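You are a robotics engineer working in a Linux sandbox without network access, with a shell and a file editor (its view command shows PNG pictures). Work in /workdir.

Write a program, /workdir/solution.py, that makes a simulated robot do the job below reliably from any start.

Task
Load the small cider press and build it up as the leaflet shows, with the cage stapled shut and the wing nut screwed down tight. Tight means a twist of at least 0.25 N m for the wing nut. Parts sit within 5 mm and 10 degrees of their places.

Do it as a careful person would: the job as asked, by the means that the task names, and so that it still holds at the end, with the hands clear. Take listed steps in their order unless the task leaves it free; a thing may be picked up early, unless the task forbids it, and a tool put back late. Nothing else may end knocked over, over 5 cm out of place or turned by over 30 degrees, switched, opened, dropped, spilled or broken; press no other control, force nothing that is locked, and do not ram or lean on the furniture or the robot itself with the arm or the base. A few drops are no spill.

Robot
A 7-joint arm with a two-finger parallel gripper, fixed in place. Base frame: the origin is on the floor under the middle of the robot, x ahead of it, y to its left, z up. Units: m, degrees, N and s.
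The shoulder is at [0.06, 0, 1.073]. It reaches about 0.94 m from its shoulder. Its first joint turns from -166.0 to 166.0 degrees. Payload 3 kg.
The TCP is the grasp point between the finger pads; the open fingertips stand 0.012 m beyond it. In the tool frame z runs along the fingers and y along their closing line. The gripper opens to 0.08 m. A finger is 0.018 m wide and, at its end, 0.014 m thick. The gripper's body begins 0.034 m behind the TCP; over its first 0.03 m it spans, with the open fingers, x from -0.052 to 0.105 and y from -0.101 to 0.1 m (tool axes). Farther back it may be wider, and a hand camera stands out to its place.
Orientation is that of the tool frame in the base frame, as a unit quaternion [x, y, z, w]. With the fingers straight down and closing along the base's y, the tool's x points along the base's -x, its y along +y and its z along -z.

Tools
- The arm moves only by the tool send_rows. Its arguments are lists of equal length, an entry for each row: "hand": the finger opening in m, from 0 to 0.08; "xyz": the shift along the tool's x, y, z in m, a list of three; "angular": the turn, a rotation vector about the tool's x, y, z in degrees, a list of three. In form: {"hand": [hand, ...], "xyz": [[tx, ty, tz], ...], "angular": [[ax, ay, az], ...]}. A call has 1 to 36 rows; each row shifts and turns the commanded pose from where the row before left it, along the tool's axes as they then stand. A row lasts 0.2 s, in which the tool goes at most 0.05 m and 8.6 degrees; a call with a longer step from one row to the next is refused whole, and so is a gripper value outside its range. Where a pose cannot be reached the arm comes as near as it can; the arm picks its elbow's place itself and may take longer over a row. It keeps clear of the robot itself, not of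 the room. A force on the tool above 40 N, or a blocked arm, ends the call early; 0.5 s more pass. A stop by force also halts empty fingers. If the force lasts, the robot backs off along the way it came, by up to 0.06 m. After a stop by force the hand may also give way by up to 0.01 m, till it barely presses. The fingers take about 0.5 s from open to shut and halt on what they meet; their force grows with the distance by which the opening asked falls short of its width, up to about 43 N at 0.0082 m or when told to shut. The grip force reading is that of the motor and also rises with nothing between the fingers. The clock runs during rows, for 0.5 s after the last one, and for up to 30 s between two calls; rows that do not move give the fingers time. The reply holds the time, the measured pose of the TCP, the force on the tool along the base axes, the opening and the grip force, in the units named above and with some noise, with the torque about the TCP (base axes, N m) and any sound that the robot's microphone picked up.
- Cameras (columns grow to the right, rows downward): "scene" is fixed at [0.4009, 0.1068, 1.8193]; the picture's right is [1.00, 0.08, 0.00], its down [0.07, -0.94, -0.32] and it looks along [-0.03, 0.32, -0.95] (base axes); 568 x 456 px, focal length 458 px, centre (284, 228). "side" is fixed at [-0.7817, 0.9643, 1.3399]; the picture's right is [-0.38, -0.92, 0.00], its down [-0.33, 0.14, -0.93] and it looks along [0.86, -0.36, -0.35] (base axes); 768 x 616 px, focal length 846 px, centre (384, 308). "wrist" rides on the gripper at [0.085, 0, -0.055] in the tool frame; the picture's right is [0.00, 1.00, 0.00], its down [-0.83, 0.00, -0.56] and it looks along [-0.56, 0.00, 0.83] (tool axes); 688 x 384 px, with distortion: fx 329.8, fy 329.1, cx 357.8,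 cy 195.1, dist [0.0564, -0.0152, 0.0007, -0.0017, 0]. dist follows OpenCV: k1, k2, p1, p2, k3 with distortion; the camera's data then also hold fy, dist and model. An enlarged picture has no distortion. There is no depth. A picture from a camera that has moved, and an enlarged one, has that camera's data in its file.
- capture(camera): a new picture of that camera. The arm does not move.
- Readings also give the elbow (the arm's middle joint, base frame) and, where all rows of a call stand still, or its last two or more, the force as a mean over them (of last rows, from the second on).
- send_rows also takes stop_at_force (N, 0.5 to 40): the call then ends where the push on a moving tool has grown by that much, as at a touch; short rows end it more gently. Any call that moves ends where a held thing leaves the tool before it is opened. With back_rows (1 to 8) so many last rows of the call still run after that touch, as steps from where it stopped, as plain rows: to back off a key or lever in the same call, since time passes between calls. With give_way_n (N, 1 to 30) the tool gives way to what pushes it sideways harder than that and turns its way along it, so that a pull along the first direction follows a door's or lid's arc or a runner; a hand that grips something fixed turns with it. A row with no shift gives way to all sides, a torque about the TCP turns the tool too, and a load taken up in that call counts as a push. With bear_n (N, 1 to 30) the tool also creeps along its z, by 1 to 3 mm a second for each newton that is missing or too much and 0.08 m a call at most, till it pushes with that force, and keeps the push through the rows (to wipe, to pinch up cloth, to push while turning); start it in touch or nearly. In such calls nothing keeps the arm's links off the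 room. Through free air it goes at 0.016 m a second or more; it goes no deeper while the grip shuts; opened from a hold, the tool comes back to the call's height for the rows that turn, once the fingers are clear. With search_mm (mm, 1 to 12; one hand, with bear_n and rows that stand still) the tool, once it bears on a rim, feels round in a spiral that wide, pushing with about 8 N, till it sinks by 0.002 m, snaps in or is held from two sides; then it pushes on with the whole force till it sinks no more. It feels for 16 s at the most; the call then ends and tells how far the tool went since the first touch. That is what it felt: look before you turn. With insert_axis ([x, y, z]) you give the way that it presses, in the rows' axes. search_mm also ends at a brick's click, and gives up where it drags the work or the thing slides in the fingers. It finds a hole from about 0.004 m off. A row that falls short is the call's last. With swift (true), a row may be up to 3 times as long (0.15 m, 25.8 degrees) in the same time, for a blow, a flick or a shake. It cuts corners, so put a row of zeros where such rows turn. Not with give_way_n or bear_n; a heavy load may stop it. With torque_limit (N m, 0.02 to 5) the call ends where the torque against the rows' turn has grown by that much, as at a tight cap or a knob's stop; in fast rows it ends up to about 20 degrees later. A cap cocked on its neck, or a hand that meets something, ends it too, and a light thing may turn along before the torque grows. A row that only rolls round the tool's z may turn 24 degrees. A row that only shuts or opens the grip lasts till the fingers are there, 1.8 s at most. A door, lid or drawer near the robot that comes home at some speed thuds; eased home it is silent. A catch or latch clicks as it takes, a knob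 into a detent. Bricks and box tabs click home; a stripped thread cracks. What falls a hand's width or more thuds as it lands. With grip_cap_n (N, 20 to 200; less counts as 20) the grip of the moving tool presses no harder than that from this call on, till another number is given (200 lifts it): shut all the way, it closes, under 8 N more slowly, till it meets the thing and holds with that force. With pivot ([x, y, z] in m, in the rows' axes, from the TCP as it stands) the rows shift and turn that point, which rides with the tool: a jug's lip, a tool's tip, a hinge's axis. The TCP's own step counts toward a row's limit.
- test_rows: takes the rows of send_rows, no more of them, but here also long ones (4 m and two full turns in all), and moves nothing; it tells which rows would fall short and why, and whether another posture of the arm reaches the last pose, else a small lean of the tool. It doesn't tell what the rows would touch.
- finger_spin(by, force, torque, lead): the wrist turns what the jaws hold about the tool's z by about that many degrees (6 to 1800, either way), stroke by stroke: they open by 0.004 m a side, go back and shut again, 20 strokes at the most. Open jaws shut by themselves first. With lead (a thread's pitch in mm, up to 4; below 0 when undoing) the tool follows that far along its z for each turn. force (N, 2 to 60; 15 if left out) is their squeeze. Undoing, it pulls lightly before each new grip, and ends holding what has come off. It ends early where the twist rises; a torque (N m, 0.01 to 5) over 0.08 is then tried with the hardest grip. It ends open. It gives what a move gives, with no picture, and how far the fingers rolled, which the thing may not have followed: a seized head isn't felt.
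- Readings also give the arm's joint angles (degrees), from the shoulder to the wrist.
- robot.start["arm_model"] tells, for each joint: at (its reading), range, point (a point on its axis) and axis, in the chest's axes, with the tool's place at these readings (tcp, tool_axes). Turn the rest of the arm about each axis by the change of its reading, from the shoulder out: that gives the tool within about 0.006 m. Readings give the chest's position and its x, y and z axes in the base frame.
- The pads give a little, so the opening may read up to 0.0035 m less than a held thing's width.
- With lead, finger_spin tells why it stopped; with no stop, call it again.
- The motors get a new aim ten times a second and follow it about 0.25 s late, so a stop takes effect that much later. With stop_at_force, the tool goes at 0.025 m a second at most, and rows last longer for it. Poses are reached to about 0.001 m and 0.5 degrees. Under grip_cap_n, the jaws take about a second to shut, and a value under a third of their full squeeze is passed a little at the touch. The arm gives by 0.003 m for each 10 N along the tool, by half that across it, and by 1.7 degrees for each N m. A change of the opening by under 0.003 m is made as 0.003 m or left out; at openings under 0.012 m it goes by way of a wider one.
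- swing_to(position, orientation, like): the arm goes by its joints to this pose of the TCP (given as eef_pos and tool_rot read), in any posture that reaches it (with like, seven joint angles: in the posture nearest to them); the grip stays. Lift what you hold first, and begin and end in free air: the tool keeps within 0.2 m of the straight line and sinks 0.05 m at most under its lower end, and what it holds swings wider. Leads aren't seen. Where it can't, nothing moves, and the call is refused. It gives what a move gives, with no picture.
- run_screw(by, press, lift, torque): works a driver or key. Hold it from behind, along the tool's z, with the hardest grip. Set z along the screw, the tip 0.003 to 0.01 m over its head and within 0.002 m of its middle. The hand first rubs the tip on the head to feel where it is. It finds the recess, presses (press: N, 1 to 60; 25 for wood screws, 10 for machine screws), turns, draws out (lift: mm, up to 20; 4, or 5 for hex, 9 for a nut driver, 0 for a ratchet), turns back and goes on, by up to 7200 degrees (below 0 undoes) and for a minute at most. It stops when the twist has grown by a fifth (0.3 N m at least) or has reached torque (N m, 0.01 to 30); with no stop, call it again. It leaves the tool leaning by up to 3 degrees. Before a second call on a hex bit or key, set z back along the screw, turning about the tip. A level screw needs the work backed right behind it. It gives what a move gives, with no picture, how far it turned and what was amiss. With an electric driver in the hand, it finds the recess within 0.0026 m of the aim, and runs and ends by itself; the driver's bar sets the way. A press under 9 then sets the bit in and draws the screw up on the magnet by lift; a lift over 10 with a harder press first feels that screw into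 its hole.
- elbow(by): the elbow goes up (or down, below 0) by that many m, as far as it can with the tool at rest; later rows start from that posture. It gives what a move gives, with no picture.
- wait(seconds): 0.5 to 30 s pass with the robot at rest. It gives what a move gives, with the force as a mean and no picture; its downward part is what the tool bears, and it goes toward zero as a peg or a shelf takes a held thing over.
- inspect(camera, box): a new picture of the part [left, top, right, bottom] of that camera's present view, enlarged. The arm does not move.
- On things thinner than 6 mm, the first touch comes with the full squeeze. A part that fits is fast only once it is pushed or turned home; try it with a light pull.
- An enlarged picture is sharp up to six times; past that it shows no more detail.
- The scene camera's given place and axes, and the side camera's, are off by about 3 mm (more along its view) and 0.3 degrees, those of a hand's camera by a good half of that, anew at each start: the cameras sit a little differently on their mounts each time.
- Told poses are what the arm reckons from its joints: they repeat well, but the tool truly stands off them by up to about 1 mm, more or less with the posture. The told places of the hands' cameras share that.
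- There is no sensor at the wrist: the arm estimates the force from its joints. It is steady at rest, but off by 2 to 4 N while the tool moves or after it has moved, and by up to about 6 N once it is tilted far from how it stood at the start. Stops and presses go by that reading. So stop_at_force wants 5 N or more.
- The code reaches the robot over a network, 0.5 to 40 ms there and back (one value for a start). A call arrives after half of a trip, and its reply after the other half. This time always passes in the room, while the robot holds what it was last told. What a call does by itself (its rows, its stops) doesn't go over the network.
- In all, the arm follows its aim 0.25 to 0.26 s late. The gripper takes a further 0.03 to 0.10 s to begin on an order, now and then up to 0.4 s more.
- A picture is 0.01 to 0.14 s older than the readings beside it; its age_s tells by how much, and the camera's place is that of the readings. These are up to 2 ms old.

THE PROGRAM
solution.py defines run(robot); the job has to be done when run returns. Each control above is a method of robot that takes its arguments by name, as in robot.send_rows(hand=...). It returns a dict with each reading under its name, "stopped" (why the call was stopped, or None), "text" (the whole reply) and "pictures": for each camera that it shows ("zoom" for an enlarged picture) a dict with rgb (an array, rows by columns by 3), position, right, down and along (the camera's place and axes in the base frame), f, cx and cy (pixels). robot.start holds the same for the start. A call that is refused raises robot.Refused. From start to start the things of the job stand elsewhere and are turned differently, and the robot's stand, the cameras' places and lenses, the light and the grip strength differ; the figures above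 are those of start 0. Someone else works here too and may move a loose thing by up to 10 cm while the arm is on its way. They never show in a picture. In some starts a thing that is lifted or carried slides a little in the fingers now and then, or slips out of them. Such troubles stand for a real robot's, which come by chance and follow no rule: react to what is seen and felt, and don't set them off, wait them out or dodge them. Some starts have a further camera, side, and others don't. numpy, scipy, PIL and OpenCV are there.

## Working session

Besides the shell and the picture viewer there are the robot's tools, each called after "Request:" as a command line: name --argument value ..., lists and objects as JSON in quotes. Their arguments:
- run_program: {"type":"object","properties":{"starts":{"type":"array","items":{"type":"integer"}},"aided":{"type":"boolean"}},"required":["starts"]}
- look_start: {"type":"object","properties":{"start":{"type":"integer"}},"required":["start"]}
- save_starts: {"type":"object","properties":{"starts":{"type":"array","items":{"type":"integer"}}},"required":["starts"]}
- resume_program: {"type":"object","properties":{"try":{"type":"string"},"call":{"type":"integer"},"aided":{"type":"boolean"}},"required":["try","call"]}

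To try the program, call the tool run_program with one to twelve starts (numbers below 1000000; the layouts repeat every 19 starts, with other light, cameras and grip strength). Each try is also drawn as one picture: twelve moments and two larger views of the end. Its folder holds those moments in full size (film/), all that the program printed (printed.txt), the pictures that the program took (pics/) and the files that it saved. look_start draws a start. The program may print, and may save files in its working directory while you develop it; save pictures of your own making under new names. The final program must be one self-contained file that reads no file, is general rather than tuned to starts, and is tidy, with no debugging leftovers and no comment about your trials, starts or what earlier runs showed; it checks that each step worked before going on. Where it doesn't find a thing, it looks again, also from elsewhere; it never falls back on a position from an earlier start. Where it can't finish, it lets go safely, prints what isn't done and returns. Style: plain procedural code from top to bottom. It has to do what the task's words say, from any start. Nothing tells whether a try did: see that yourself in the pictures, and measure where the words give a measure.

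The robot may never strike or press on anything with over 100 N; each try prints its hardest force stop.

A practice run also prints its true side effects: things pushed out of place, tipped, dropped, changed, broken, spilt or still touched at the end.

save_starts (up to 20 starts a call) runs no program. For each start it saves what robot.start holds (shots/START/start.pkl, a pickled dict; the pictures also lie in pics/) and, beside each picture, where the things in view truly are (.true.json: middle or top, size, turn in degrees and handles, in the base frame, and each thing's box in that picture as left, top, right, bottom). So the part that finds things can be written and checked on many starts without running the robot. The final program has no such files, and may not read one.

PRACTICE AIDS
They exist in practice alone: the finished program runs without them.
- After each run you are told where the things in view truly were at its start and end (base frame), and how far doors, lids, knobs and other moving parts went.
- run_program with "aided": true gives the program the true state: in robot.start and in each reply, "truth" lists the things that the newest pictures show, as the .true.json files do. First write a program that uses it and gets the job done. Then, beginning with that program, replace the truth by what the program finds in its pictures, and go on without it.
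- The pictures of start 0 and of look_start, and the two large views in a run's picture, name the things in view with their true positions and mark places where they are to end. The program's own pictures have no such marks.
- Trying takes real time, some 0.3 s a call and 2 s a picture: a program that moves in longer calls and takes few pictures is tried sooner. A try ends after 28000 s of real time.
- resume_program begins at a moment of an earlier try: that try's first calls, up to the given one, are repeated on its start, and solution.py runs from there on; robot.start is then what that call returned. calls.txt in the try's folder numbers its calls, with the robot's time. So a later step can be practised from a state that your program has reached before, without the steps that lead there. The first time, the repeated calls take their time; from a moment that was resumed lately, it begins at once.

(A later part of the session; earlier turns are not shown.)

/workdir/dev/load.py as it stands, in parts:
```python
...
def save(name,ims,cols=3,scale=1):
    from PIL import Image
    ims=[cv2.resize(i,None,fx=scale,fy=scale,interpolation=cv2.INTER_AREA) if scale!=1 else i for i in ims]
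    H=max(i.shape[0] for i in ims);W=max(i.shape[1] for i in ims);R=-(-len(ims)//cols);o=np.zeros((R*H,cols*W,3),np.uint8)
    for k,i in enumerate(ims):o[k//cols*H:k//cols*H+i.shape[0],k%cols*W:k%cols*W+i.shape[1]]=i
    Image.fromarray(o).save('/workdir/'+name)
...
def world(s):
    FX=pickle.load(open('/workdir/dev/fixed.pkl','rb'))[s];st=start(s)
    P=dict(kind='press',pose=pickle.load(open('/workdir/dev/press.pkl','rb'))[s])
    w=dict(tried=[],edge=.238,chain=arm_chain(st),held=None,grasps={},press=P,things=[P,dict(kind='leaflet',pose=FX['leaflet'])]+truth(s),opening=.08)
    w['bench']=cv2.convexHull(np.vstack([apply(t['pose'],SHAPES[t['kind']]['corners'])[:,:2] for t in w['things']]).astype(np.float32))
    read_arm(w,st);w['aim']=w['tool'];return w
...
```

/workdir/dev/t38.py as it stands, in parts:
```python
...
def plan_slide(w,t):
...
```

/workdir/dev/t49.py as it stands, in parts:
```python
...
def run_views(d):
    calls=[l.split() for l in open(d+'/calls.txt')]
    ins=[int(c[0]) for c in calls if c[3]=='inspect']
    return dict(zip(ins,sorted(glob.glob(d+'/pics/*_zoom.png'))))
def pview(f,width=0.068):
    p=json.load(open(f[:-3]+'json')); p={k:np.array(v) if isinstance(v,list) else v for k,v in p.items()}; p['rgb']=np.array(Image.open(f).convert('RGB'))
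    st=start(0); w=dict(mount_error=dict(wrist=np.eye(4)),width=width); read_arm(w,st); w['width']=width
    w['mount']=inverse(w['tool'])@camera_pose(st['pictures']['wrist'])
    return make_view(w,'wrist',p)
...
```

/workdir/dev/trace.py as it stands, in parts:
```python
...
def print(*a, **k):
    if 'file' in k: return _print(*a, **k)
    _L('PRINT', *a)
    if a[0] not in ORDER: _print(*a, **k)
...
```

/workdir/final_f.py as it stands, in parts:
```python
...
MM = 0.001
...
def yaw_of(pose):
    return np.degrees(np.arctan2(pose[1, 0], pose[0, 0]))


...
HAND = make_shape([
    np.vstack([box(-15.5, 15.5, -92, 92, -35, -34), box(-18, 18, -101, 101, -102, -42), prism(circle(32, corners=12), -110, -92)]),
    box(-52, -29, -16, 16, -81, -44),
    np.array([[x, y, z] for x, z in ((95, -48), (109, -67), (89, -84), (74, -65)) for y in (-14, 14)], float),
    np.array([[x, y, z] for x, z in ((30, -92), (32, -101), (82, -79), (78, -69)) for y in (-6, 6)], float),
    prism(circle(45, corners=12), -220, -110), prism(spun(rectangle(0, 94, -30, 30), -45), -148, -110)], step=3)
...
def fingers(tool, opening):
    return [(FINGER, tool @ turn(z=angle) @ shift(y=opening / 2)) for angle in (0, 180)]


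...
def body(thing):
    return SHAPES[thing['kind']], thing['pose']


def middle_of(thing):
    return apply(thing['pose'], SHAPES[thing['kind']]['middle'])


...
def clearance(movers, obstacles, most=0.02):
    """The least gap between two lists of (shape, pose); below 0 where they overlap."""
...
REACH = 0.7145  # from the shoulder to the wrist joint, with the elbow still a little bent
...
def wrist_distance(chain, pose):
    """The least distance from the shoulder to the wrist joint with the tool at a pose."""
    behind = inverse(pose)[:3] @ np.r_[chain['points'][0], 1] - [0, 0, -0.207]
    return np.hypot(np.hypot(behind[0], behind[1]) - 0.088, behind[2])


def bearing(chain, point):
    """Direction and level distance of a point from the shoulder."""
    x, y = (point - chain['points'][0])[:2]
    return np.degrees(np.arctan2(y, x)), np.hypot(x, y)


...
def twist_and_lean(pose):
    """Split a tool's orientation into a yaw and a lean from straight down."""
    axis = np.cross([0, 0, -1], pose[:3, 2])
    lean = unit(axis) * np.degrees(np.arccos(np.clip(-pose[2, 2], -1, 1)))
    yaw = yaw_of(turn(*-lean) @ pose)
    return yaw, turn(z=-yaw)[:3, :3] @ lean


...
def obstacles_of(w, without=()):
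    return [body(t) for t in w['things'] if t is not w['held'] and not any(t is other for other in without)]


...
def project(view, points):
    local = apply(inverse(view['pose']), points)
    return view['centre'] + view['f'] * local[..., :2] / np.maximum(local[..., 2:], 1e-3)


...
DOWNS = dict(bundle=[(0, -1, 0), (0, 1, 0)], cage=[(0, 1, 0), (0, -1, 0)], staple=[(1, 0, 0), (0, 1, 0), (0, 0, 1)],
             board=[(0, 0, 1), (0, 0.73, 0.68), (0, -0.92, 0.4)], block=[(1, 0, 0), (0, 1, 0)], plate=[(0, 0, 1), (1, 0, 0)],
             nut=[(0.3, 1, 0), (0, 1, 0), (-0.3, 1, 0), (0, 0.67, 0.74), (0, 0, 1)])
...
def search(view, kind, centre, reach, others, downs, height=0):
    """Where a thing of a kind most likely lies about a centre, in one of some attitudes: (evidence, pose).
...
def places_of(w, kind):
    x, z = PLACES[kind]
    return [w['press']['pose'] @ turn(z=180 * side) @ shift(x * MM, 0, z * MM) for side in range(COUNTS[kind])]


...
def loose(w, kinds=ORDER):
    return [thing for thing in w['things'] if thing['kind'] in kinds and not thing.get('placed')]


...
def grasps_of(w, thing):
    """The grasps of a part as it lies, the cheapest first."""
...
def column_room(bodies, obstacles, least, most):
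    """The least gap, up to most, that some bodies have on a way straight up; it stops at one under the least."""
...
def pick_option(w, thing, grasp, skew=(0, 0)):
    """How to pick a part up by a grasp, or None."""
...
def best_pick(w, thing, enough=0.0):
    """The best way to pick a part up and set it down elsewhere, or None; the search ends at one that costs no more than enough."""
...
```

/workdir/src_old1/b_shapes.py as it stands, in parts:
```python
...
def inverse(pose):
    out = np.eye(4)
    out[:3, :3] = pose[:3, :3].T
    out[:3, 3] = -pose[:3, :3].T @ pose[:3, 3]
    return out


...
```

```bash
cd /workdir; export OMP_NUM_THREADS=1 OPENBLAS_NUM_THREADS=1; sed -n '/^DOWNS/,/^def find_press/p' src/e_find.py | head -170; cat > dev/t90.py <<'E'
__name__='x'
exec(open('/workdir/dev/t49.py').read())
m=run_views('runs/095_start159'); ims=[]
for c in (179,182,185,188,190):
    v=pview(m[c],.03); x,y=project(v,np.array([.571,.662,.762])).astype(int)
    ims.append(cv2.resize(v['rgb'][max(0,y-60):y+60,max(0,x-60):x+60],None,fx=3,fy=3,interpolation=cv2.INTER_CUBIC))
save('a.png',ims,5)
E
python3 dev/t90.py
```

```text
DOWNS = dict(bundle=[(0, -1, 0), (0, 1, 0)], cage=[(0, 1, 0), (0, -1, 0)], staple=[(1, 0, 0), (0, 1, 0), (0, 0, 1)],
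             board=[(0, 0, 1), (0, 0.73, 0.68), (0, -0.92, 0.4)], block=[(1, 0, 0), (0, 1, 0)], plate=[(0, 0, 1), (1, 0, 0)],
             nut=[(0.3, 1, 0), (0, 1, 0), (-0.3, 1, 0), (0, 0.67, 0.74), (0, 0, 1)])
ASLANT = [UPRIGHT] + [(x, y, -1) for x, y in circle(0.25, corners=6)]  # how one may stand that has landed on other things
LEANING = [(x, y, -1) for x, y in circle(0.65, corners=8)]  # or against them
FARTHEST = 1.02  # nothing farther from the robot's middle could be reached
SYMMETRY = dict(plate=10, nut=180, block=180, holder=180, staple=180)


def likeness(view, kind):
    """From 0 to 1, how much each pixel has the colour of a kind of thing."""
    if 'tones' not in view:
        tones = view['log'] @ np.float32([[1, 0, 0], [-1, 1, 1], [0, -1, 0]])
        some = tones[::4, ::4].reshape(-1, 3)
        wood = some[(some[:, 0] > 0) & (some[:, 0] < 0.4) & (some[:, 1] > 0.12) & (some[:, 1] < 0.45)]
        view['tones'] = tones - np.median(wood if len(wood) > 50 else some, axis=0)
    mean, spread = np.float32(COLOURS[kind])
    return np.exp(-0.5 * (((view['tones'] - mean) / spread) ** 2).sum(2))


def bench_mask(view):
    """The hull of the largest wooden face in a picture."""
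    wood = cv2.morphologyEx((likeness(view, 'bench') > 0.3).astype(np.uint8), cv2.MORPH_OPEN, np.ones((7, 7)))
    outlines = cv2.findContours(wood, cv2.RETR_EXTERNAL, cv2.CHAIN_APPROX_SIMPLE)[0]
    if view['camera'] == 'wrist' or not outlines:
        return np.ones_like(wood)
    return cv2.dilate(cv2.fillConvexPoly(wood * 0, cv2.convexHull(max(outlines, key=cv2.contourArea)), 1), np.ones((15, 15)))


def silhouette(view, bodies):
    """The pixels that some bodies cover, as far as they lie ahead of the camera."""
    mask = np.zeros(view['rgb'].shape[:2], np.uint8)
    for points in (apply(pose, solid) for shape, pose in bodies for solid in shape['solids']):
        depths = (points - view['pose'][:3, 3]) @ view['pose'][:3, 2] - 0.02
        ahead, behind = np.flatnonzero(depths > 0)[:, None], depths <= 0
        cuts = points[ahead] + (points[behind] - points[ahead]) * (depths[ahead] / (depths[ahead] - depths[behind]))[..., None]
        if len(ahead):
            pixels = project(view, np.vstack([points[~behind], *cuts]))
            cv2.fillConvexPoly(mask, cv2.convexHull(np.clip(pixels, -30000, 30000).astype(np.int32)), 1)
    return mask > 0


def unexplained(view, others, on_top=False):
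    """The pixels at which a missing thing may show: beside the known ones or, if it may lie on top of them, beside their edges."""
    known = silhouette(view, view['hand'] if on_top else [*others, *view['hand']]).astype(np.uint8)
    for i, (shape, pose) in enumerate(others if on_top else []):
        for pixel in seen_edges(view, shape, pose, [*others[:i], *others[i + 1:]], most=5000)[1]:
            cv2.circle(known, pixel.astype(int), 2, 1, -1)
    return 1 - known.astype(np.float32)


def sample(image, pixels):
    return cv2.remap(image, (pixels - 0.5).astype(np.float32), None, cv2.INTER_LINEAR)


def edge_field(view):
    """The direction of the edges as a doubled angle, near 1 in length where they are strong."""
    if 'field' not in view:
        slope = (cv2.Sobel(view['log'], -1, 1, 0) + 1j * cv2.Sobel(view['log'], -1, 0, 1)) / 8
        field = (slope ** 2).sum(2) / ((np.abs(slope) ** 2).sum(2) + 0.045 ** 2)
        blur = 1.3 * max(1, pixels_per_mm(view, on_level(view, view['centre'], BENCH + 0.03)[0]))
        view['field'] = cv2.GaussianBlur(np.dstack([field.real, field.imag]).astype(np.float32), (0, 0), blur)
    return view['field']


def grid(reach, step):
    line = np.arange(-reach, reach + step / 2, step)
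    return np.stack([*np.meshgrid(line, line), np.zeros((len(line), len(line)))], axis=2)


def shifts_within(reach, step):
    return grid(reach, step).reshape(-1, 3)


def colour_spots(view, kind, centre, reach, free, count, height):
    """The places at a height above the bench, about a centre, at which the free pixels have most of a thing's colour."""
    shape, step = SHAPES[kind], 4 * MM
    points = grid(reach, step) + [*centre[:2], BENCH + height]
    free, pixels = bench_mask(view) * free, project(view, points)
    colour, edges = (cv2.GaussianBlur(sample(image * free, pixels), (0, 0), 0.25 * shape['radius'] / step)
                     for image in (likeness(view, kind), np.linalg.norm(edge_field(view), axis=2) ** 2))
    amount = colour * np.sqrt(edges) * (np.linalg.norm(points[..., :2], axis=2) < FARTHEST)
    spots = []
    while len(spots) < count and amount.max() > 0.01:
        spots.append(points.reshape(-1, 3)[amount.argmax()])
        amount[np.linalg.norm(points - spots[-1], axis=2) < 0.7 * shape['radius']] = 0
    return spots


def match_edges(view, shape, poses, shifts, free=None, count=1):
    """Of all the poses with all the shifts, the few that lay most of a shape's edges on the picture's, at its free pixels."""
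    found, edges = [], edge_field(view) * (unexplained(view, []) if free is None else free)[..., None]
    for pose in poses:
        points, _, normals, outline = seen_edges(view, shape, pose, most=220)
        if len(points) > 10:
            pixels = project(view, shifts[:, None] + points)
            doubled = np.c_[normals[:, 0] ** 2 - normals[:, 1] ** 2, 2 * normals.prod(1)] * (0.5 + outline[:, None])
            marks = np.einsum('spk,pk->s', sample(edges, pixels), doubled) / (0.5 + outline).sum()
            found.append((marks.max(), shift(*shifts[marks.argmax()]) @ pose))
    return [pose for _, pose in sorted(found, key=lambda f: -f[0])[:count]]


def evidence(view, kind, pose, others=()):
    """From 0 to 1, how well a picture bears out a thing at a pose, by its outlines and its colour."""
    shape = SHAPES[kind]
    pixels, eye = np.argwhere(silhouette(view, [(shape, pose)]).T) + 0.5, view['pose'][:3, 3]
    pixels = pixels[::1 + len(pixels) // 400]
    distance = np.linalg.norm(apply(pose, shape['middle']) - eye) - 0.4 * shape['radius']
    points = eye + distance * unit(on_level(view, pixels, BENCH) - eye)
    seen = ~np.any([hidden(points, eye, *other) for other in [*others, *view['hand']]] + [np.zeros(len(points))], axis=0)
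    if seen.sum() < max(30, 0.3 * len(seen)):
        return 0.0
    colour = sample(likeness(view, kind), pixels[None, seen]).mean() / (0.3 if kind == 'holder' else 0.4)
    mark = edge_support(view, shape, pose, others) * min(1, colour)
    if kind == 'cage':
        eyes = apply(pose, np.vstack([level(circle(5.4, x, EYE_Y, 12), EYE_TOP) for x in (-EYE_X, EYE_X)]) * MM)
        mark *= 0.6 + sample(likeness(view, 'iron') * unexplained(view, others), project(view, eyes)[None]).mean()
    return mark


def has_room(view, shape, pose, others):
    """Whether a thing could be at a pose: it doesn't cut into the others, nor is it one of them over again."""
    middles = [(other, apply(inverse(other_pose) @ pose, shape['middle'])) for other, other_pose in others]
    shared = silhouette(view, [other for other in others if other[0] is shape])[silhouette(view, [(shape, pose)])]
    return clearance([(shape, pose)], others, 0) > -0.006 and shared.sum() < 0.55 * len(shared) and all(
        np.linalg.norm(middle - other['middle']) > 0.012 and gap_to_points(other, middle[None], 0.001) > 0 for other, middle in middles)


def search(view, kind, centre, reach, others, downs, height=0):
    """Where a thing of a kind most likely lies about a centre, in one of some attitudes: (evidence, pose).

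    It is sought on the bench, or perched on other things at about a height above it.
    """
    shape, freedom, free = SHAPES[kind], PERCHED if height else None, unexplained(view, others, height > 0)
    shifts = shifts_within(0.45 * shape['radius'] + 0.006, 2.5 * MM)
    best = 0.0, None
    for spot in colour_spots(view, kind, centre, reach, free, 2 if height else 5, height + 0.7 * shape['high'][2]):
        for down in downs:
            upright = down[2] < -0.9
            turns = np.arange(0, SYMMETRY.get(kind, 360) if upright or kind == 'block' else 360, np.clip(0.4 / shape['radius'], 6, 10))
            poses = [shift(*spot[:2], BENCH + height) @ turn(z=angle) @ resting(kind, down) for angle in turns]
            poses = [fit(view, shape, pose, others, freedom) for pose in match_edges(view, shape, poses, shifts, free, 3)]
            if kind == 'cage' and upright and poses:
                poses += [fit(view, shape, poses[0] @ turn(z=angle), others, freedom) for angle in SLAT_ANGLES[[2, 3, 5, 6]]]
            poses = [pose for pose in poses if has_room(view, shape, raised(pose, 0.003 * (height > 0)), others)]
            best = max([best, *[(evidence(view, kind, pose, others) * (1 if upright else 0.95), pose) for pose in poses]], key=lambda f: f[0])
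        if best[0] > 0.6:
            break
    return best


def ways_to_lie(kind):
    """How a thing may have come to rest on the bench. A staple doesn't stay on its legs."""
    return [UPRIGHT] * (kind != 'staple') + DOWNS.get(kind, [])


def find_parts(view, kinds, centre, reach, others, least, fallen_too):
    """Find things of these kinds. The surest are taken first, so that they don't distract from the rest."""
    found, missing = [], list(kinds)
    for needed in np.arange(0.5, least - 0.01, -0.1):
        for kind in list(missing):
            downs = ways_to_lie(kind) if fallen_too else [UPRIGHT]
            mark, pose = search(view, kind, centre, reach, others + [body(thing) for thing in found], downs)
            if mark > needed:
                found.append(dict(kind=kind, pose=pose, fell=fallen_too, doubtful=fallen_too and mark < 0.75))
                missing.remove(kind)
    return found


def find_press(view, chain, centre, reach):
```

View /workdir/a.png

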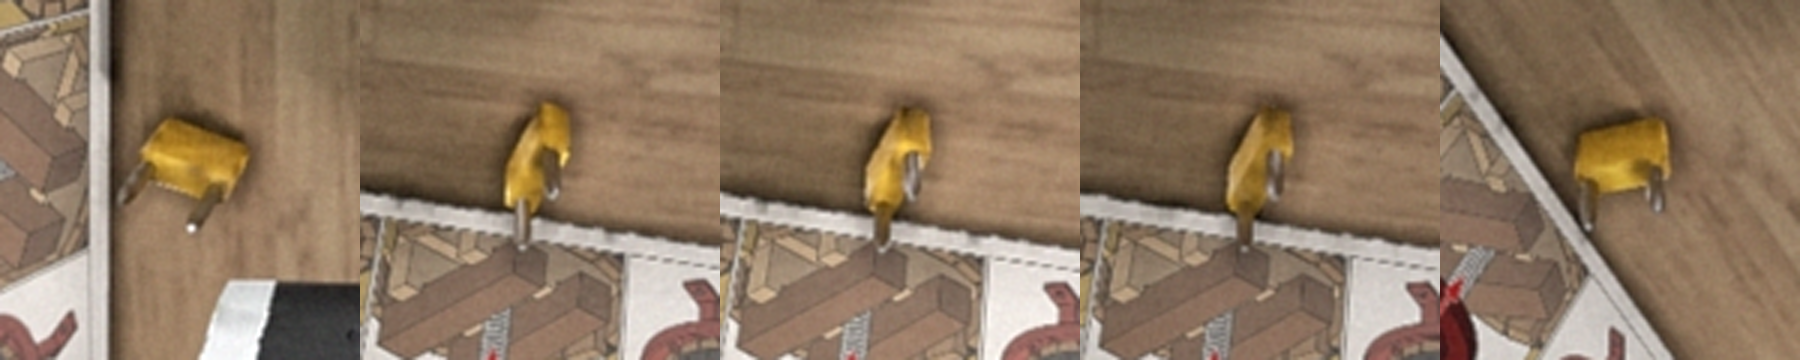

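```bash
cd /workdir; export OMP_NUM_THREADS=1 OPENBLAS_NUM_THREADS=1; cat > dev/t91.py <<'E'
__name__='x'
exec(open('/workdir/dev/t49.py').read())
import time
m=run_views('runs/095_start159')
w=world(159%19)
print([(t['kind'],middle_of(t).round(3).tolist(),round(yaw_of(t['pose']))) for t in w['things']])
v=pview(m[182],.03)
e,p=search(v,'staple',np.array([.571,.662,.762]),.05,[],DOWNS['staple']); print(e,p.round(3))
w['things']=[t for t in w['things'] if t['kind'] not in ('bundle','cage','staple')]
for k in ('bundle','cage'):
    w['things']+=[dict(kind=k,pose=q,placed=True) for q in places_of(w,k)]
w['things'].append(dict(kind='staple',pose=places_of(w,'staple')[1],placed=True))
t=dict(kind='staple',pose=p,fell=True); w['things'].append(t)
L=loose(w,['leaflet'])[0]
print('in leaflet frame',(inverse(L['pose'])@p).round(3), clearance([body(t)],[body(L)],.1))
print('radius',bearing(w['chain'],middle_of(t)))
for g in grasps_of(w,t):
    tool=t['pose']@g['pose']; ob=obstacles_of(w,[t]); op=g['width']+g['spares'][0][0]
    print((g['pose'][:3,3]/MM).round(),g['width'],g['lean'],'yaw',round(twist_and_lean(tool)[0]),'cost %.1f later %.1f'%(g['cost'],g['later']),'hand %.1f fing %.1f reach %.3f'%(column_room([(HAND,tool)],ob,-1,.02)/MM,column_room(fingers(tool,op),ob,-1,.02)/MM,wrist_distance(w['chain'],tool)), bool(pick_option(w,t,g)))
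print(REACH)
t0=time.time();b=best_pick(w,t,1.5);print('best',b and (b['cost'],b['skew'],b['grasp']['lean']),time.time()-t0)
t0=time.time();b=plan_slide(w,t);print('slide',b,time.time()-t0)
pickle.dump(w,open('dev/w159.pkl','wb'))
E
python3 dev/t91.py; cat dev/t38.py; cat dev/t48.py
```

```text
[('press', [0.456, 0.456, 0.84], -45), ('leaflet', [0.725, 0.676, 0.875], -48), ('bundle', [0.293, 0.429, 0.771], 150), ('cage', [0.553, 0.574, 0.786], -47), ('staple', [0.284, 0.623, 0.768], -10), ('board', [0.189, 0.746, 0.758], -117), ('block', [0.082, 0.637, 0.75], -128), ('bundle', [0.519, 0.189, 0.771], 124), ('cage', [0.661, 0.384, 0.786], -37), ('staple', [0.294, 0.678, 0.768], -10), ('board', [0.574, 0.307, 0.758], -77), ('block', [0.378, 0.309, 0.75], 46), ('plate', [0.764, 0.18, 0.75], 123), ('nut', [0.689, 0.498, 0.755], -24), ('holder', [0.289, 0.651, 0.753], -10)]
0.7970195948420565 [[-0.452  0.892  0.     0.571]
 [ 0.892  0.452 -0.     0.66 ]
 [-0.    -0.    -1.     0.764]
 [ 0.     0.     0.     1.   ]]
in leaflet frame [[-0.967  0.255  0.    -0.091]
 [ 0.255  0.967 -0.    -0.031]
 [-0.    -0.    -1.     0.024]
 [ 0.     0.     0.     1.   ]] 0.016605101498076903
radius (np.float64(52.27568778670439), np.float64(0.8345565095165499))
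[  0.   0. -13.] 0.025 60 yaw 117 cost 2.4 later 2.8 hand -31.9 fing 6.2 reach 0.715 False
[  0.   0. -13.] 0.025 60 yaw -63 cost 2.4 later 2.8 hand -51.8 fing -0.9 reach 0.865 False
[  0.   0. -13.] 0.025 52 yaw 117 cost 2.5 later 2.8 hand -29.3 fing 6.2 reach 0.714 False
[  0.   0. -13.] 0.025 52 yaw -63 cost 2.5 later 2.9 hand -49.2 fing 0.7 reach 0.849 False
[  0.   0. -13.] 0.025 45 yaw 117 cost 2.6 later 2.9 hand -27.3 fing 6.3 reach 0.714 False
[  0.   0. -13.] 0.025 45 yaw -63 cost 2.6 later 3.0 hand -46.6 fing 2.2 reach 0.835 False
[  0.   0. -13.] 0.025 -38 yaw -63 cost 2.6 later 3.0 hand -25.6 fing 6.5 reach 0.716 False
[  0.   0. -13.] 0.025 38 yaw 117 cost 2.6 later 3.0 hand -25.6 fing 6.5 reach 0.716 False
[  0.   0. -13.] 0.025 38 yaw -63 cost 2.6 later 3.1 hand -43.8 fing 3.7 reach 0.821 False
[  0.   0. -13.] 0.025 -38 yaw 117 cost 2.6 later 3.1 hand -43.8 fing 3.7 reach 0.821 False
[  0.   0. -13.] 0.025 -31 yaw -63 cost 2.7 later 3.2 hand -24.1 fing 6.8 reach 0.720 False
[  0.   0. -13.] 0.025 31 yaw 117 cost 2.7 later 3.2 hand -24.1 fing 6.8 reach 0.720 False
[  0.   0. -13.] 0.025 -31 yaw 117 cost 2.7 later 3.2 hand -41.0 fing 5.2 reach 0.807 False
[  0.   0. -13.] 0.025 31 yaw -63 cost 2.7 later 3.2 hand -41.0 fing 5.2 reach 0.807 False
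[  0.   0. -13.] 0.025 24 yaw 117 cost 2.8 later 3.4 hand -23.8 fing 6.9 reach 0.724 False
[  0.   0. -13.] 0.025 -24 yaw -63 cost 2.8 later 3.3 hand -23.8 fing 6.9 reach 0.724 False
[  0.   0. -13.] 0.025 -24 yaw 117 cost 2.8 later 3.3 hand -38.2 fing 6.5 reach 0.793 False
[  0.   0. -13.] 0.025 24 yaw -63 cost 2.8 later 3.4 hand -38.2 fing 6.5 reach 0.793 False
[ -0.   0. -16.] 0.025 -45 yaw -63 cost 2.8 later 2.9 hand -26.0 fing 7.7 reach 0.714 False
[ -0.  -0. -16.] 0.025 -45 yaw 117 cost 2.8 later 2.9 hand -45.2 fing 3.6 reach 0.835 False
[  0.   0. -13.] 0.025 17 yaw 117 cost 2.8 later 3.7 hand -25.2 fing 6.6 reach 0.731 False
[  0.   0. -13.] 0.025 -17 yaw -63 cost 2.8 later 3.5 hand -25.2 fing 6.6 reach 0.731 False
[  0.   0. -13.] 0.025 17 yaw -63 cost 2.8 later 3.6 hand -35.5 fing 6.4 reach 0.780 False
[  0.   0. -13.] 0.025 -17 yaw 117 cost 2.8 later 3.5 hand -35.5 fing 6.4 reach 0.780 False
[  0.   0. -13.] 0.025 -9 yaw -63 cost 2.9 later 3.8 hand -27.1 fing 6.3 reach 0.740 False
[  0.   0. -13.] 0.025 9 yaw 117 cost 2.9 later 3.9 hand -27.1 fing 6.3 reach 0.740 False
[  0.   0. -13.] 0.025 -9 yaw 117 cost 2.9 later 3.8 hand -32.7 fing 6.2 reach 0.766 False
[  0.   0. -13.] 0.025 9 yaw -63 cost 2.9 later 3.9 hand -32.7 fing 6.2 reach 0.766 False
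[-0. -0.  9.] 0.028 45 yaw 117 cost 3.0 later 3.4 hand -35.7 fing -4.2 reach 0.719 False
[-0.  0.  9.] 0.028 45 yaw -63 cost 3.0 later 3.4 hand -51.9 fing -9.1 reach 0.838 False
[  0.   0. -13.] 0.025 0 yaw 117 cost 3.0 later 4.1 hand -29.7 fing 6.2 reach 0.752 False
[  0.   0. -13.] 0.025 0 yaw -63 cost 3.0 later 4.0 hand -29.7 fing 6.2 reach 0.752 False
[-0. -0.  9.] 0.028 38 yaw 117 cost 3.1 later 3.6 hand -35.5 fing -4.1 reach 0.721 False
[-0.  0.  9.] 0.028 38 yaw -63 cost 3.1 later 3.6 hand -50.1 fing -7.5 reach 0.824 False
[-0. -0.  9.] 0.028 31 yaw 117 cost 3.1 later 3.7 hand -33.9 fing -4.1 reach 0.724 False
[-0.  0.  9.] 0.028 -31 yaw -63 cost 3.1 later 3.7 hand -33.9 fing -4.1 reach 0.724 False
[-0. -0.  9.] 0.028 -31 yaw 117 cost 3.1 later 3.7 hand -47.9 fing -5.9 reach 0.809 False
[-0.  0.  9.] 0.028 31 yaw -63 cost 3.1 later 3.8 hand -47.9 fing -5.9 reach 0.809 False
[0. 4. 9.] 0.01 45 yaw 27 cost 3.2 later 4.9 hand 20.0 fing 8.9 reach 0.675 False
[-0.  4.  9.] 0.01 45 yaw -153 cost 3.2 later 4.5 hand -58.1 fing 1.0 reach 0.914 False
[-0.  0.  9.] 0.028 -24 yaw -63 cost 3.2 later 3.8 hand -33.6 fing -4.2 reach 0.728 False
[-0. -0.  9.] 0.028 24 yaw 117 cost 3.2 later 3.9 hand -33.6 fing -4.2 reach 0.728 False
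[-0. -0.  9.] 0.028 -24 yaw 117 cost 3.2 later 3.9 hand -47.6 fing -4.4 reach 0.796 False
[-0.  0.  9.] 0.028 24 yaw -63 cost 3.2 later 3.9 hand -47.6 fing -4.4 reach 0.796 False
[-0. -0.  9.] 0.028 17 yaw 117 cost 3.2 later 4.1 hand -35.1 fing -4.7 reach 0.734 False
[-0.  0.  9.] 0.028 -17 yaw -63 cost 3.2 later 4.0 hand -35.1 fing -4.7 reach 0.734 False
[-0. -0.  9.] 0.028 -17 yaw 117 cost 3.2 later 4.0 hand -45.5 fing -4.0 reach 0.783 False
[-0.  0.  9.] 0.028 17 yaw -63 cost 3.2 later 4.0 hand -45.5 fing -4.0 reach 0.783 False
[0. 4. 9.] 0.01 38 yaw 27 cost 3.3 later 4.8 hand 20.0 fing 8.4 reach 0.680 False
[-0.  4.  9.] 0.01 38 yaw -153 cost 3.3 later 4.5 hand -45.9 fing 4.8 reach 0.889 False
[-0. -0.  9.] 0.028 9 yaw 117 cost 3.3 later 4.3 hand -37.3 fing -4.4 reach 0.743 False
[-0.  0.  9.] 0.028 -9 yaw -63 cost 3.3 later 4.2 hand -37.3 fing -4.4 reach 0.743 False
[-0.  0.  9.] 0.028 9 yaw -63 cost 3.3 later 4.3 hand -42.9 fing -4.3 reach 0.769 False
[-0. -0.  9.] 0.028 -9 yaw 117 cost 3.3 later 4.2 hand -42.9 fing -4.3 reach 0.769 False
[-0. -0. 10.] 0.028 0 yaw 117 cost 3.3 later 4.4 hand -40.3 fing -4.7 reach 0.755 False
[-0.  0. 10.] 0.028 0 yaw -63 cost 3.3 later 4.5 hand -40.3 fing -4.7 reach 0.755 False
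[0. 4. 9.] 0.01 31 yaw 27 cost 3.3 later 4.9 hand 17.9 fing 8.1 reach 0.688 False
[-0.  4.  9.] 0.01 -31 yaw -153 cost 3.3 later 4.9 hand 15.2 fing 8.1 reach 0.688 False
[0. 4. 9.] 0.01 -31 yaw 27 cost 3.3 later 4.6 hand -67.0 fing 8.8 reach 0.864 False
[-0.  4.  9.] 0.01 31 yaw -153 cost 3.3 later 4.6 hand -29.5 fing 8.8 reach 0.864 False
[0. 4. 9.] 0.01 -24 yaw 27 cost 3.4 later 4.6 hand -59.9 fing 12.0 reach 0.839 False
[-0.  4.  9.] 0.01 24 yaw -153 cost 3.4 later 4.6 hand -22.2 fing 12.0 reach 0.839 False
[-0.  4.  9.] 0.01 -17 yaw -153 cost 3.4 later 4.9 hand 19.6 fing 8.5 reach 0.713 False
[0. 4. 9.] 0.01 17 yaw 27 cost 3.4 later 4.9 hand -7.0 fing 8.5 reach 0.713 False
[0. 4. 9.] 0.01 -17 yaw 27 cost 3.4 later 4.7 hand -58.5 fing 12.0 reach 0.814 False
[-0.  4.  9.] 0.01 17 yaw -153 cost 3.4 later 4.7 hand -16.4 fing 12.0 reach 0.814 False
[0. 4. 9.] 0.01 9 yaw 27 cost 3.5 later 5.0 hand -20.6 fing 8.1 reach 0.733 False
[-0.  4.  9.] 0.01 -9 yaw -153 cost 3.5 later 5.0 hand 10.2 fing 8.1 reach 0.733 False
[0. 4. 9.] 0.01 -9 yaw 27 cost 3.5 later 4.8 hand -54.0 fing 11.2 reach 0.787 False
[-0.  4.  9.] 0.01 9 yaw -153 cost 3.5 later 4.8 hand -9.1 fing 11.2 reach 0.787 False
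[ 0.  4. 10.] 0.01 0 yaw 27 cost 3.5 later 5.0 hand -38.4 fing 9.8 reach 0.759 False
[-0.  4. 10.] 0.01 0 yaw -153 cost 3.5 later 5.0 hand -0.2 fing 9.8 reach 0.759 False
0.7145
best None 1.4083425998687744
slide (array([[ 9.07673371e-01,  2.58819045e-01,  3.30366090e-01,
         5.98250562e-01],
       [ 2.43210347e-01, -9.65925826e-01,  8.85213269e-02,
         6.52531097e-01],
       [ 3.42020143e-01,  1.22464680e-16, -9.39692621e-01,
         7.84567878e-01],
       [ 0.00000000e+00,  0.00000000e+00,  0.00000000e+00,
         1.00000000e+00]]), array([-0.14102517,  0.03778758,  0.        ]), False) 2.829986095428467
exec(open('/workdir/dev/t37.py').read().split("if __name__=='__main__':\n  ims")[0])
from multiprocessing import Pool
def case(n):
    rng=np.random.default_rng(n);w=world(n%19);kind=rng.choice([k for k in ORDER for _ in range(COUNTS[k])])
    w=built_up_to(w,kind);w.update(doubts=0,dropped=True);ts=loose(w,[kind]);i=rng.integers(len(ts));t=ts[i]
    if len(ts)>1: ts[1-i].update(pose=places_of(w,kind)[rng.integers(2)],placed=True)
    P=w['press']['pose'];a=middle_of(t)[:2];goal=apply(free_places(w,kind)[0],SHAPES[kind]['middle'])
    first=bearing_from(P,a);last=first if kind in('plate','nut') else bearing_from(P,goal);r0=np.linalg.norm(a-P[:2,3]);sh=SHAPES[kind]
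    down=UPRIGHT if kind!='staple' and rng.random()<.35 else DOWNS[kind][rng.integers(len(DOWNS[kind]))]
    while True:
        u=rng.random()**.8;p=P[:2,3]+(r0+u*(.1-r0))*turn(z=first+u*u*wrap(last-first))[:2,0]+rng.normal(0,.01+u*dict(bundle=.035,cage=.025).get(kind,.06),2)
        t['pose']=shift(*p,BENCH)@turn(z=rng.uniform(0,360))@resting(kind,down)
        if np.linalg.norm(p-P[:2,3])>.1 and clearance([(sh,raised(t['pose'],.001))],obstacles_of(w,[t]))>0 and apply(inverse(P),[*p,0])[1]>-.22:break
    return w,t,rng
LOG=[]
def shift_part(w,pick,spot=None):
    t=pick['thing'];g=pick['grasp']
    if spot is None: t.update(pose=free_places(w,t['kind'])[0],placed=True);LOG.append('in');return
    t['moves']=t.get('moves',0)+1;LOG.append('mv'+('' if t is w['it'] else ':'+t['kind']))
    t['pose']=spot@inverse(g['release'])@g['settled']
    if t['kind']=='bundle' and t['pose'][2,2]<-.9: t['pose']=t['pose']@shift(z=.062)@turn(y=180)
    t['pose']=raised(t['pose'],-lowest([body(t)]))
def travel(w,g): return True
def move(w,poses,*a,**k): w['aim']=poses[-1];return True
def rise(*a): return True
def set_fingers(*a,**k): pass
_plan=plan_slide
def plan_slide(w,t):
    p=_plan(w,t)
    if p is not None:
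        d=p[1];d=d-.006*unit(d);c=shift(*middle_of(t));LOG.append(('drag%d' if p[2] else 'push%d')%(np.linalg.norm(d)*100+.5))
        for k in range(30):
            s=1-k/29;q=shift(*d+s*w['rng'].normal(0,.1*np.linalg.norm(d),3)*[1,1,0])@c@turn(z=s*w['rng'].normal(0,25))@inverse(c)@t['pose']
            if clearance([(SHAPES[t['kind']],raised(q,.001))],obstacles_of(w,[t]))>0:break
        t['pose']=q
    return p
def one(n):
    w,t,rng=case(n);w.update(it=t,rng=rng);t['fell']=True;LOG.clear();t0=time.time();d=down_of(t).round(1);m=apply(inverse(w['press']['pose']),middle_of(t));r=bearing(w['chain'],middle_of(t))[1];first=t['pose']
    try:
        for _ in range(14):
            if t.get('placed'):break
            next_step(w,t['kind'])
    except RuntimeError as e: LOG.append('ERR')
    except Exception as e:
        import traceback;LOG.append('CRASH '+traceback.format_exc()[-300:])
    ok=bool(t.get('placed'))
    if not ok: save('mc/%d.png'%n,[cv2.putText(plan_picture(w,[((SHAPES[t['kind']],first),(255,170,0)),(body(t),(255,0,0))],360),str(n),(5,20),0,.6,(0,0,0),1)],1)
    return ok,len(LOG),'%d %s %s at %s r %.2f %s %.0fs'%(n,t['kind'],d,(m[:2]*1000).round(),r,' '.join(LOG),time.time()-t0)
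if __name__=='__main__':
    import os;os.makedirs('/workdir/mc',exist_ok=True)
    ns=range(*map(int,sys.argv[1].split(':'))) if ':' in sys.argv[1] else list(map(int,sys.argv[1:]))
    R=Pool(os.cpu_count()).map(one,ns,1)
    print('ok',sum(r[0] for r in R),'of',len(R),'steps',np.bincount([r[1] for r in R if r[0]]))
    for r in R:
        if not r[0] or r[1]>5 or len(R)<30: print('ok  ' if r[0] else 'FAIL',r[2])
    bad=[n for n,r in zip(ns,R) if not r[0]][:16]
    if bad: save('a.png',[cv2.imread('/workdir/mc/%d.png'%n)[...,::-1] for n in bad],4)
# Monte Carlo of the recovery planner for parts that land close to the press
_src=open('/workdir/dev/t38.py').read()
exec(_src.split("if __name__=='__main__':\n    import os")[0])
import os
KINDS=os.environ.get('KINDS','cage staple staple staple board board block block plate nut').split()
def case(n):
    rng=np.random.default_rng(n);w=world(n%19);kind=str(rng.choice(KINDS))
    w=built_up_to(w,kind);w.update(doubts=3,dropped=True);ts=loose(w,[kind]);i=rng.integers(len(ts));t=ts[i]
    if len(ts)>1: ts[1-i].update(pose=places_of(w,kind)[rng.integers(2)],placed=True)
    P=w['press']['pose'];a=middle_of(t)[:2];goal=apply(free_places(w,kind)[0],SHAPES[kind]['middle'])
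    first=bearing_from(P,a);last=first if kind in('plate','nut') else bearing_from(P,goal);sh=SHAPES[kind]
    down=UPRIGHT if kind!='staple' and rng.random()<.35 else DOWNS[kind][rng.integers(len(DOWNS[kind]))]
    while True:
        p=P[:2,3]+rng.uniform(.085,.15)*turn(z=first+rng.random()**.5*wrap(last-first)+rng.normal(0,20))[:2,0]
        t['pose']=shift(*p,BENCH)@turn(z=rng.uniform(0,360))@resting(kind,down)
        if clearance([(sh,raised(t['pose'],.001))],obstacles_of(w,[t]))>0:break
    return w,t,rng
def one(n):
    w,t,rng=case(n);w.update(it=t,rng=rng);LOG.clear();t0=time.time();d=down_of(t).round(1);m=apply(inverse(w['press']['pose']),middle_of(t));r=bearing(w['chain'],middle_of(t))[1];first=t['pose']
    try:
        for _ in range(10):
            if t.get('placed'):break
            next_step(w,t['kind'])
    except RuntimeError as e: LOG.append('ERR')
    except Exception as e:
        import traceback;LOG.append('CRASH '+traceback.format_exc()[-300:])
    ok=bool(t.get('placed'))
    if not ok: save('mc/%d.png'%n,[cv2.putText(plan_picture(w,[((SHAPES[t['kind']],first),(255,170,0)),(body(t),(255,0,0))],300,.5),str(n),(5,20),0,.6,(0,0,0),1)],1)
    return ok,len(LOG),'%d %s %s at %s d %.0f r %.2f %s %.0fs'%(n,t['kind'],d,(m[:2]*1000).round(),np.hypot(*m[:2])*1000,r,' '.join(LOG),time.time()-t0),t['kind']
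if __name__=='__main__':
    ns=range(*map(int,sys.argv[1].split(':'))) if ':' in sys.argv[1] else list(map(int,sys.argv[1:]))
    R=Pool(2).map(one,ns,1)
    print('ok',sum(r[0] for r in R),'of',len(R),'steps',np.bincount([r[1] for r in R if r[0]]),{k:'%d/%d'%(sum(r[0] for r in R if r[3]==k),sum(r[3]==k for r in R)) for k in set(KINDS)})
    for r in R:
        if not r[0] or r[1]>5 or len(R)<30: print('ok  ' if r[0] else 'FAIL',r[2])
    bad=[n for n,r in zip(ns,R) if not r[0]][:24]
    if bad: save('a.png',[cv2.imread('/workdir/mc/%d.png'%n)[...,::-1] for n in bad],6)
```

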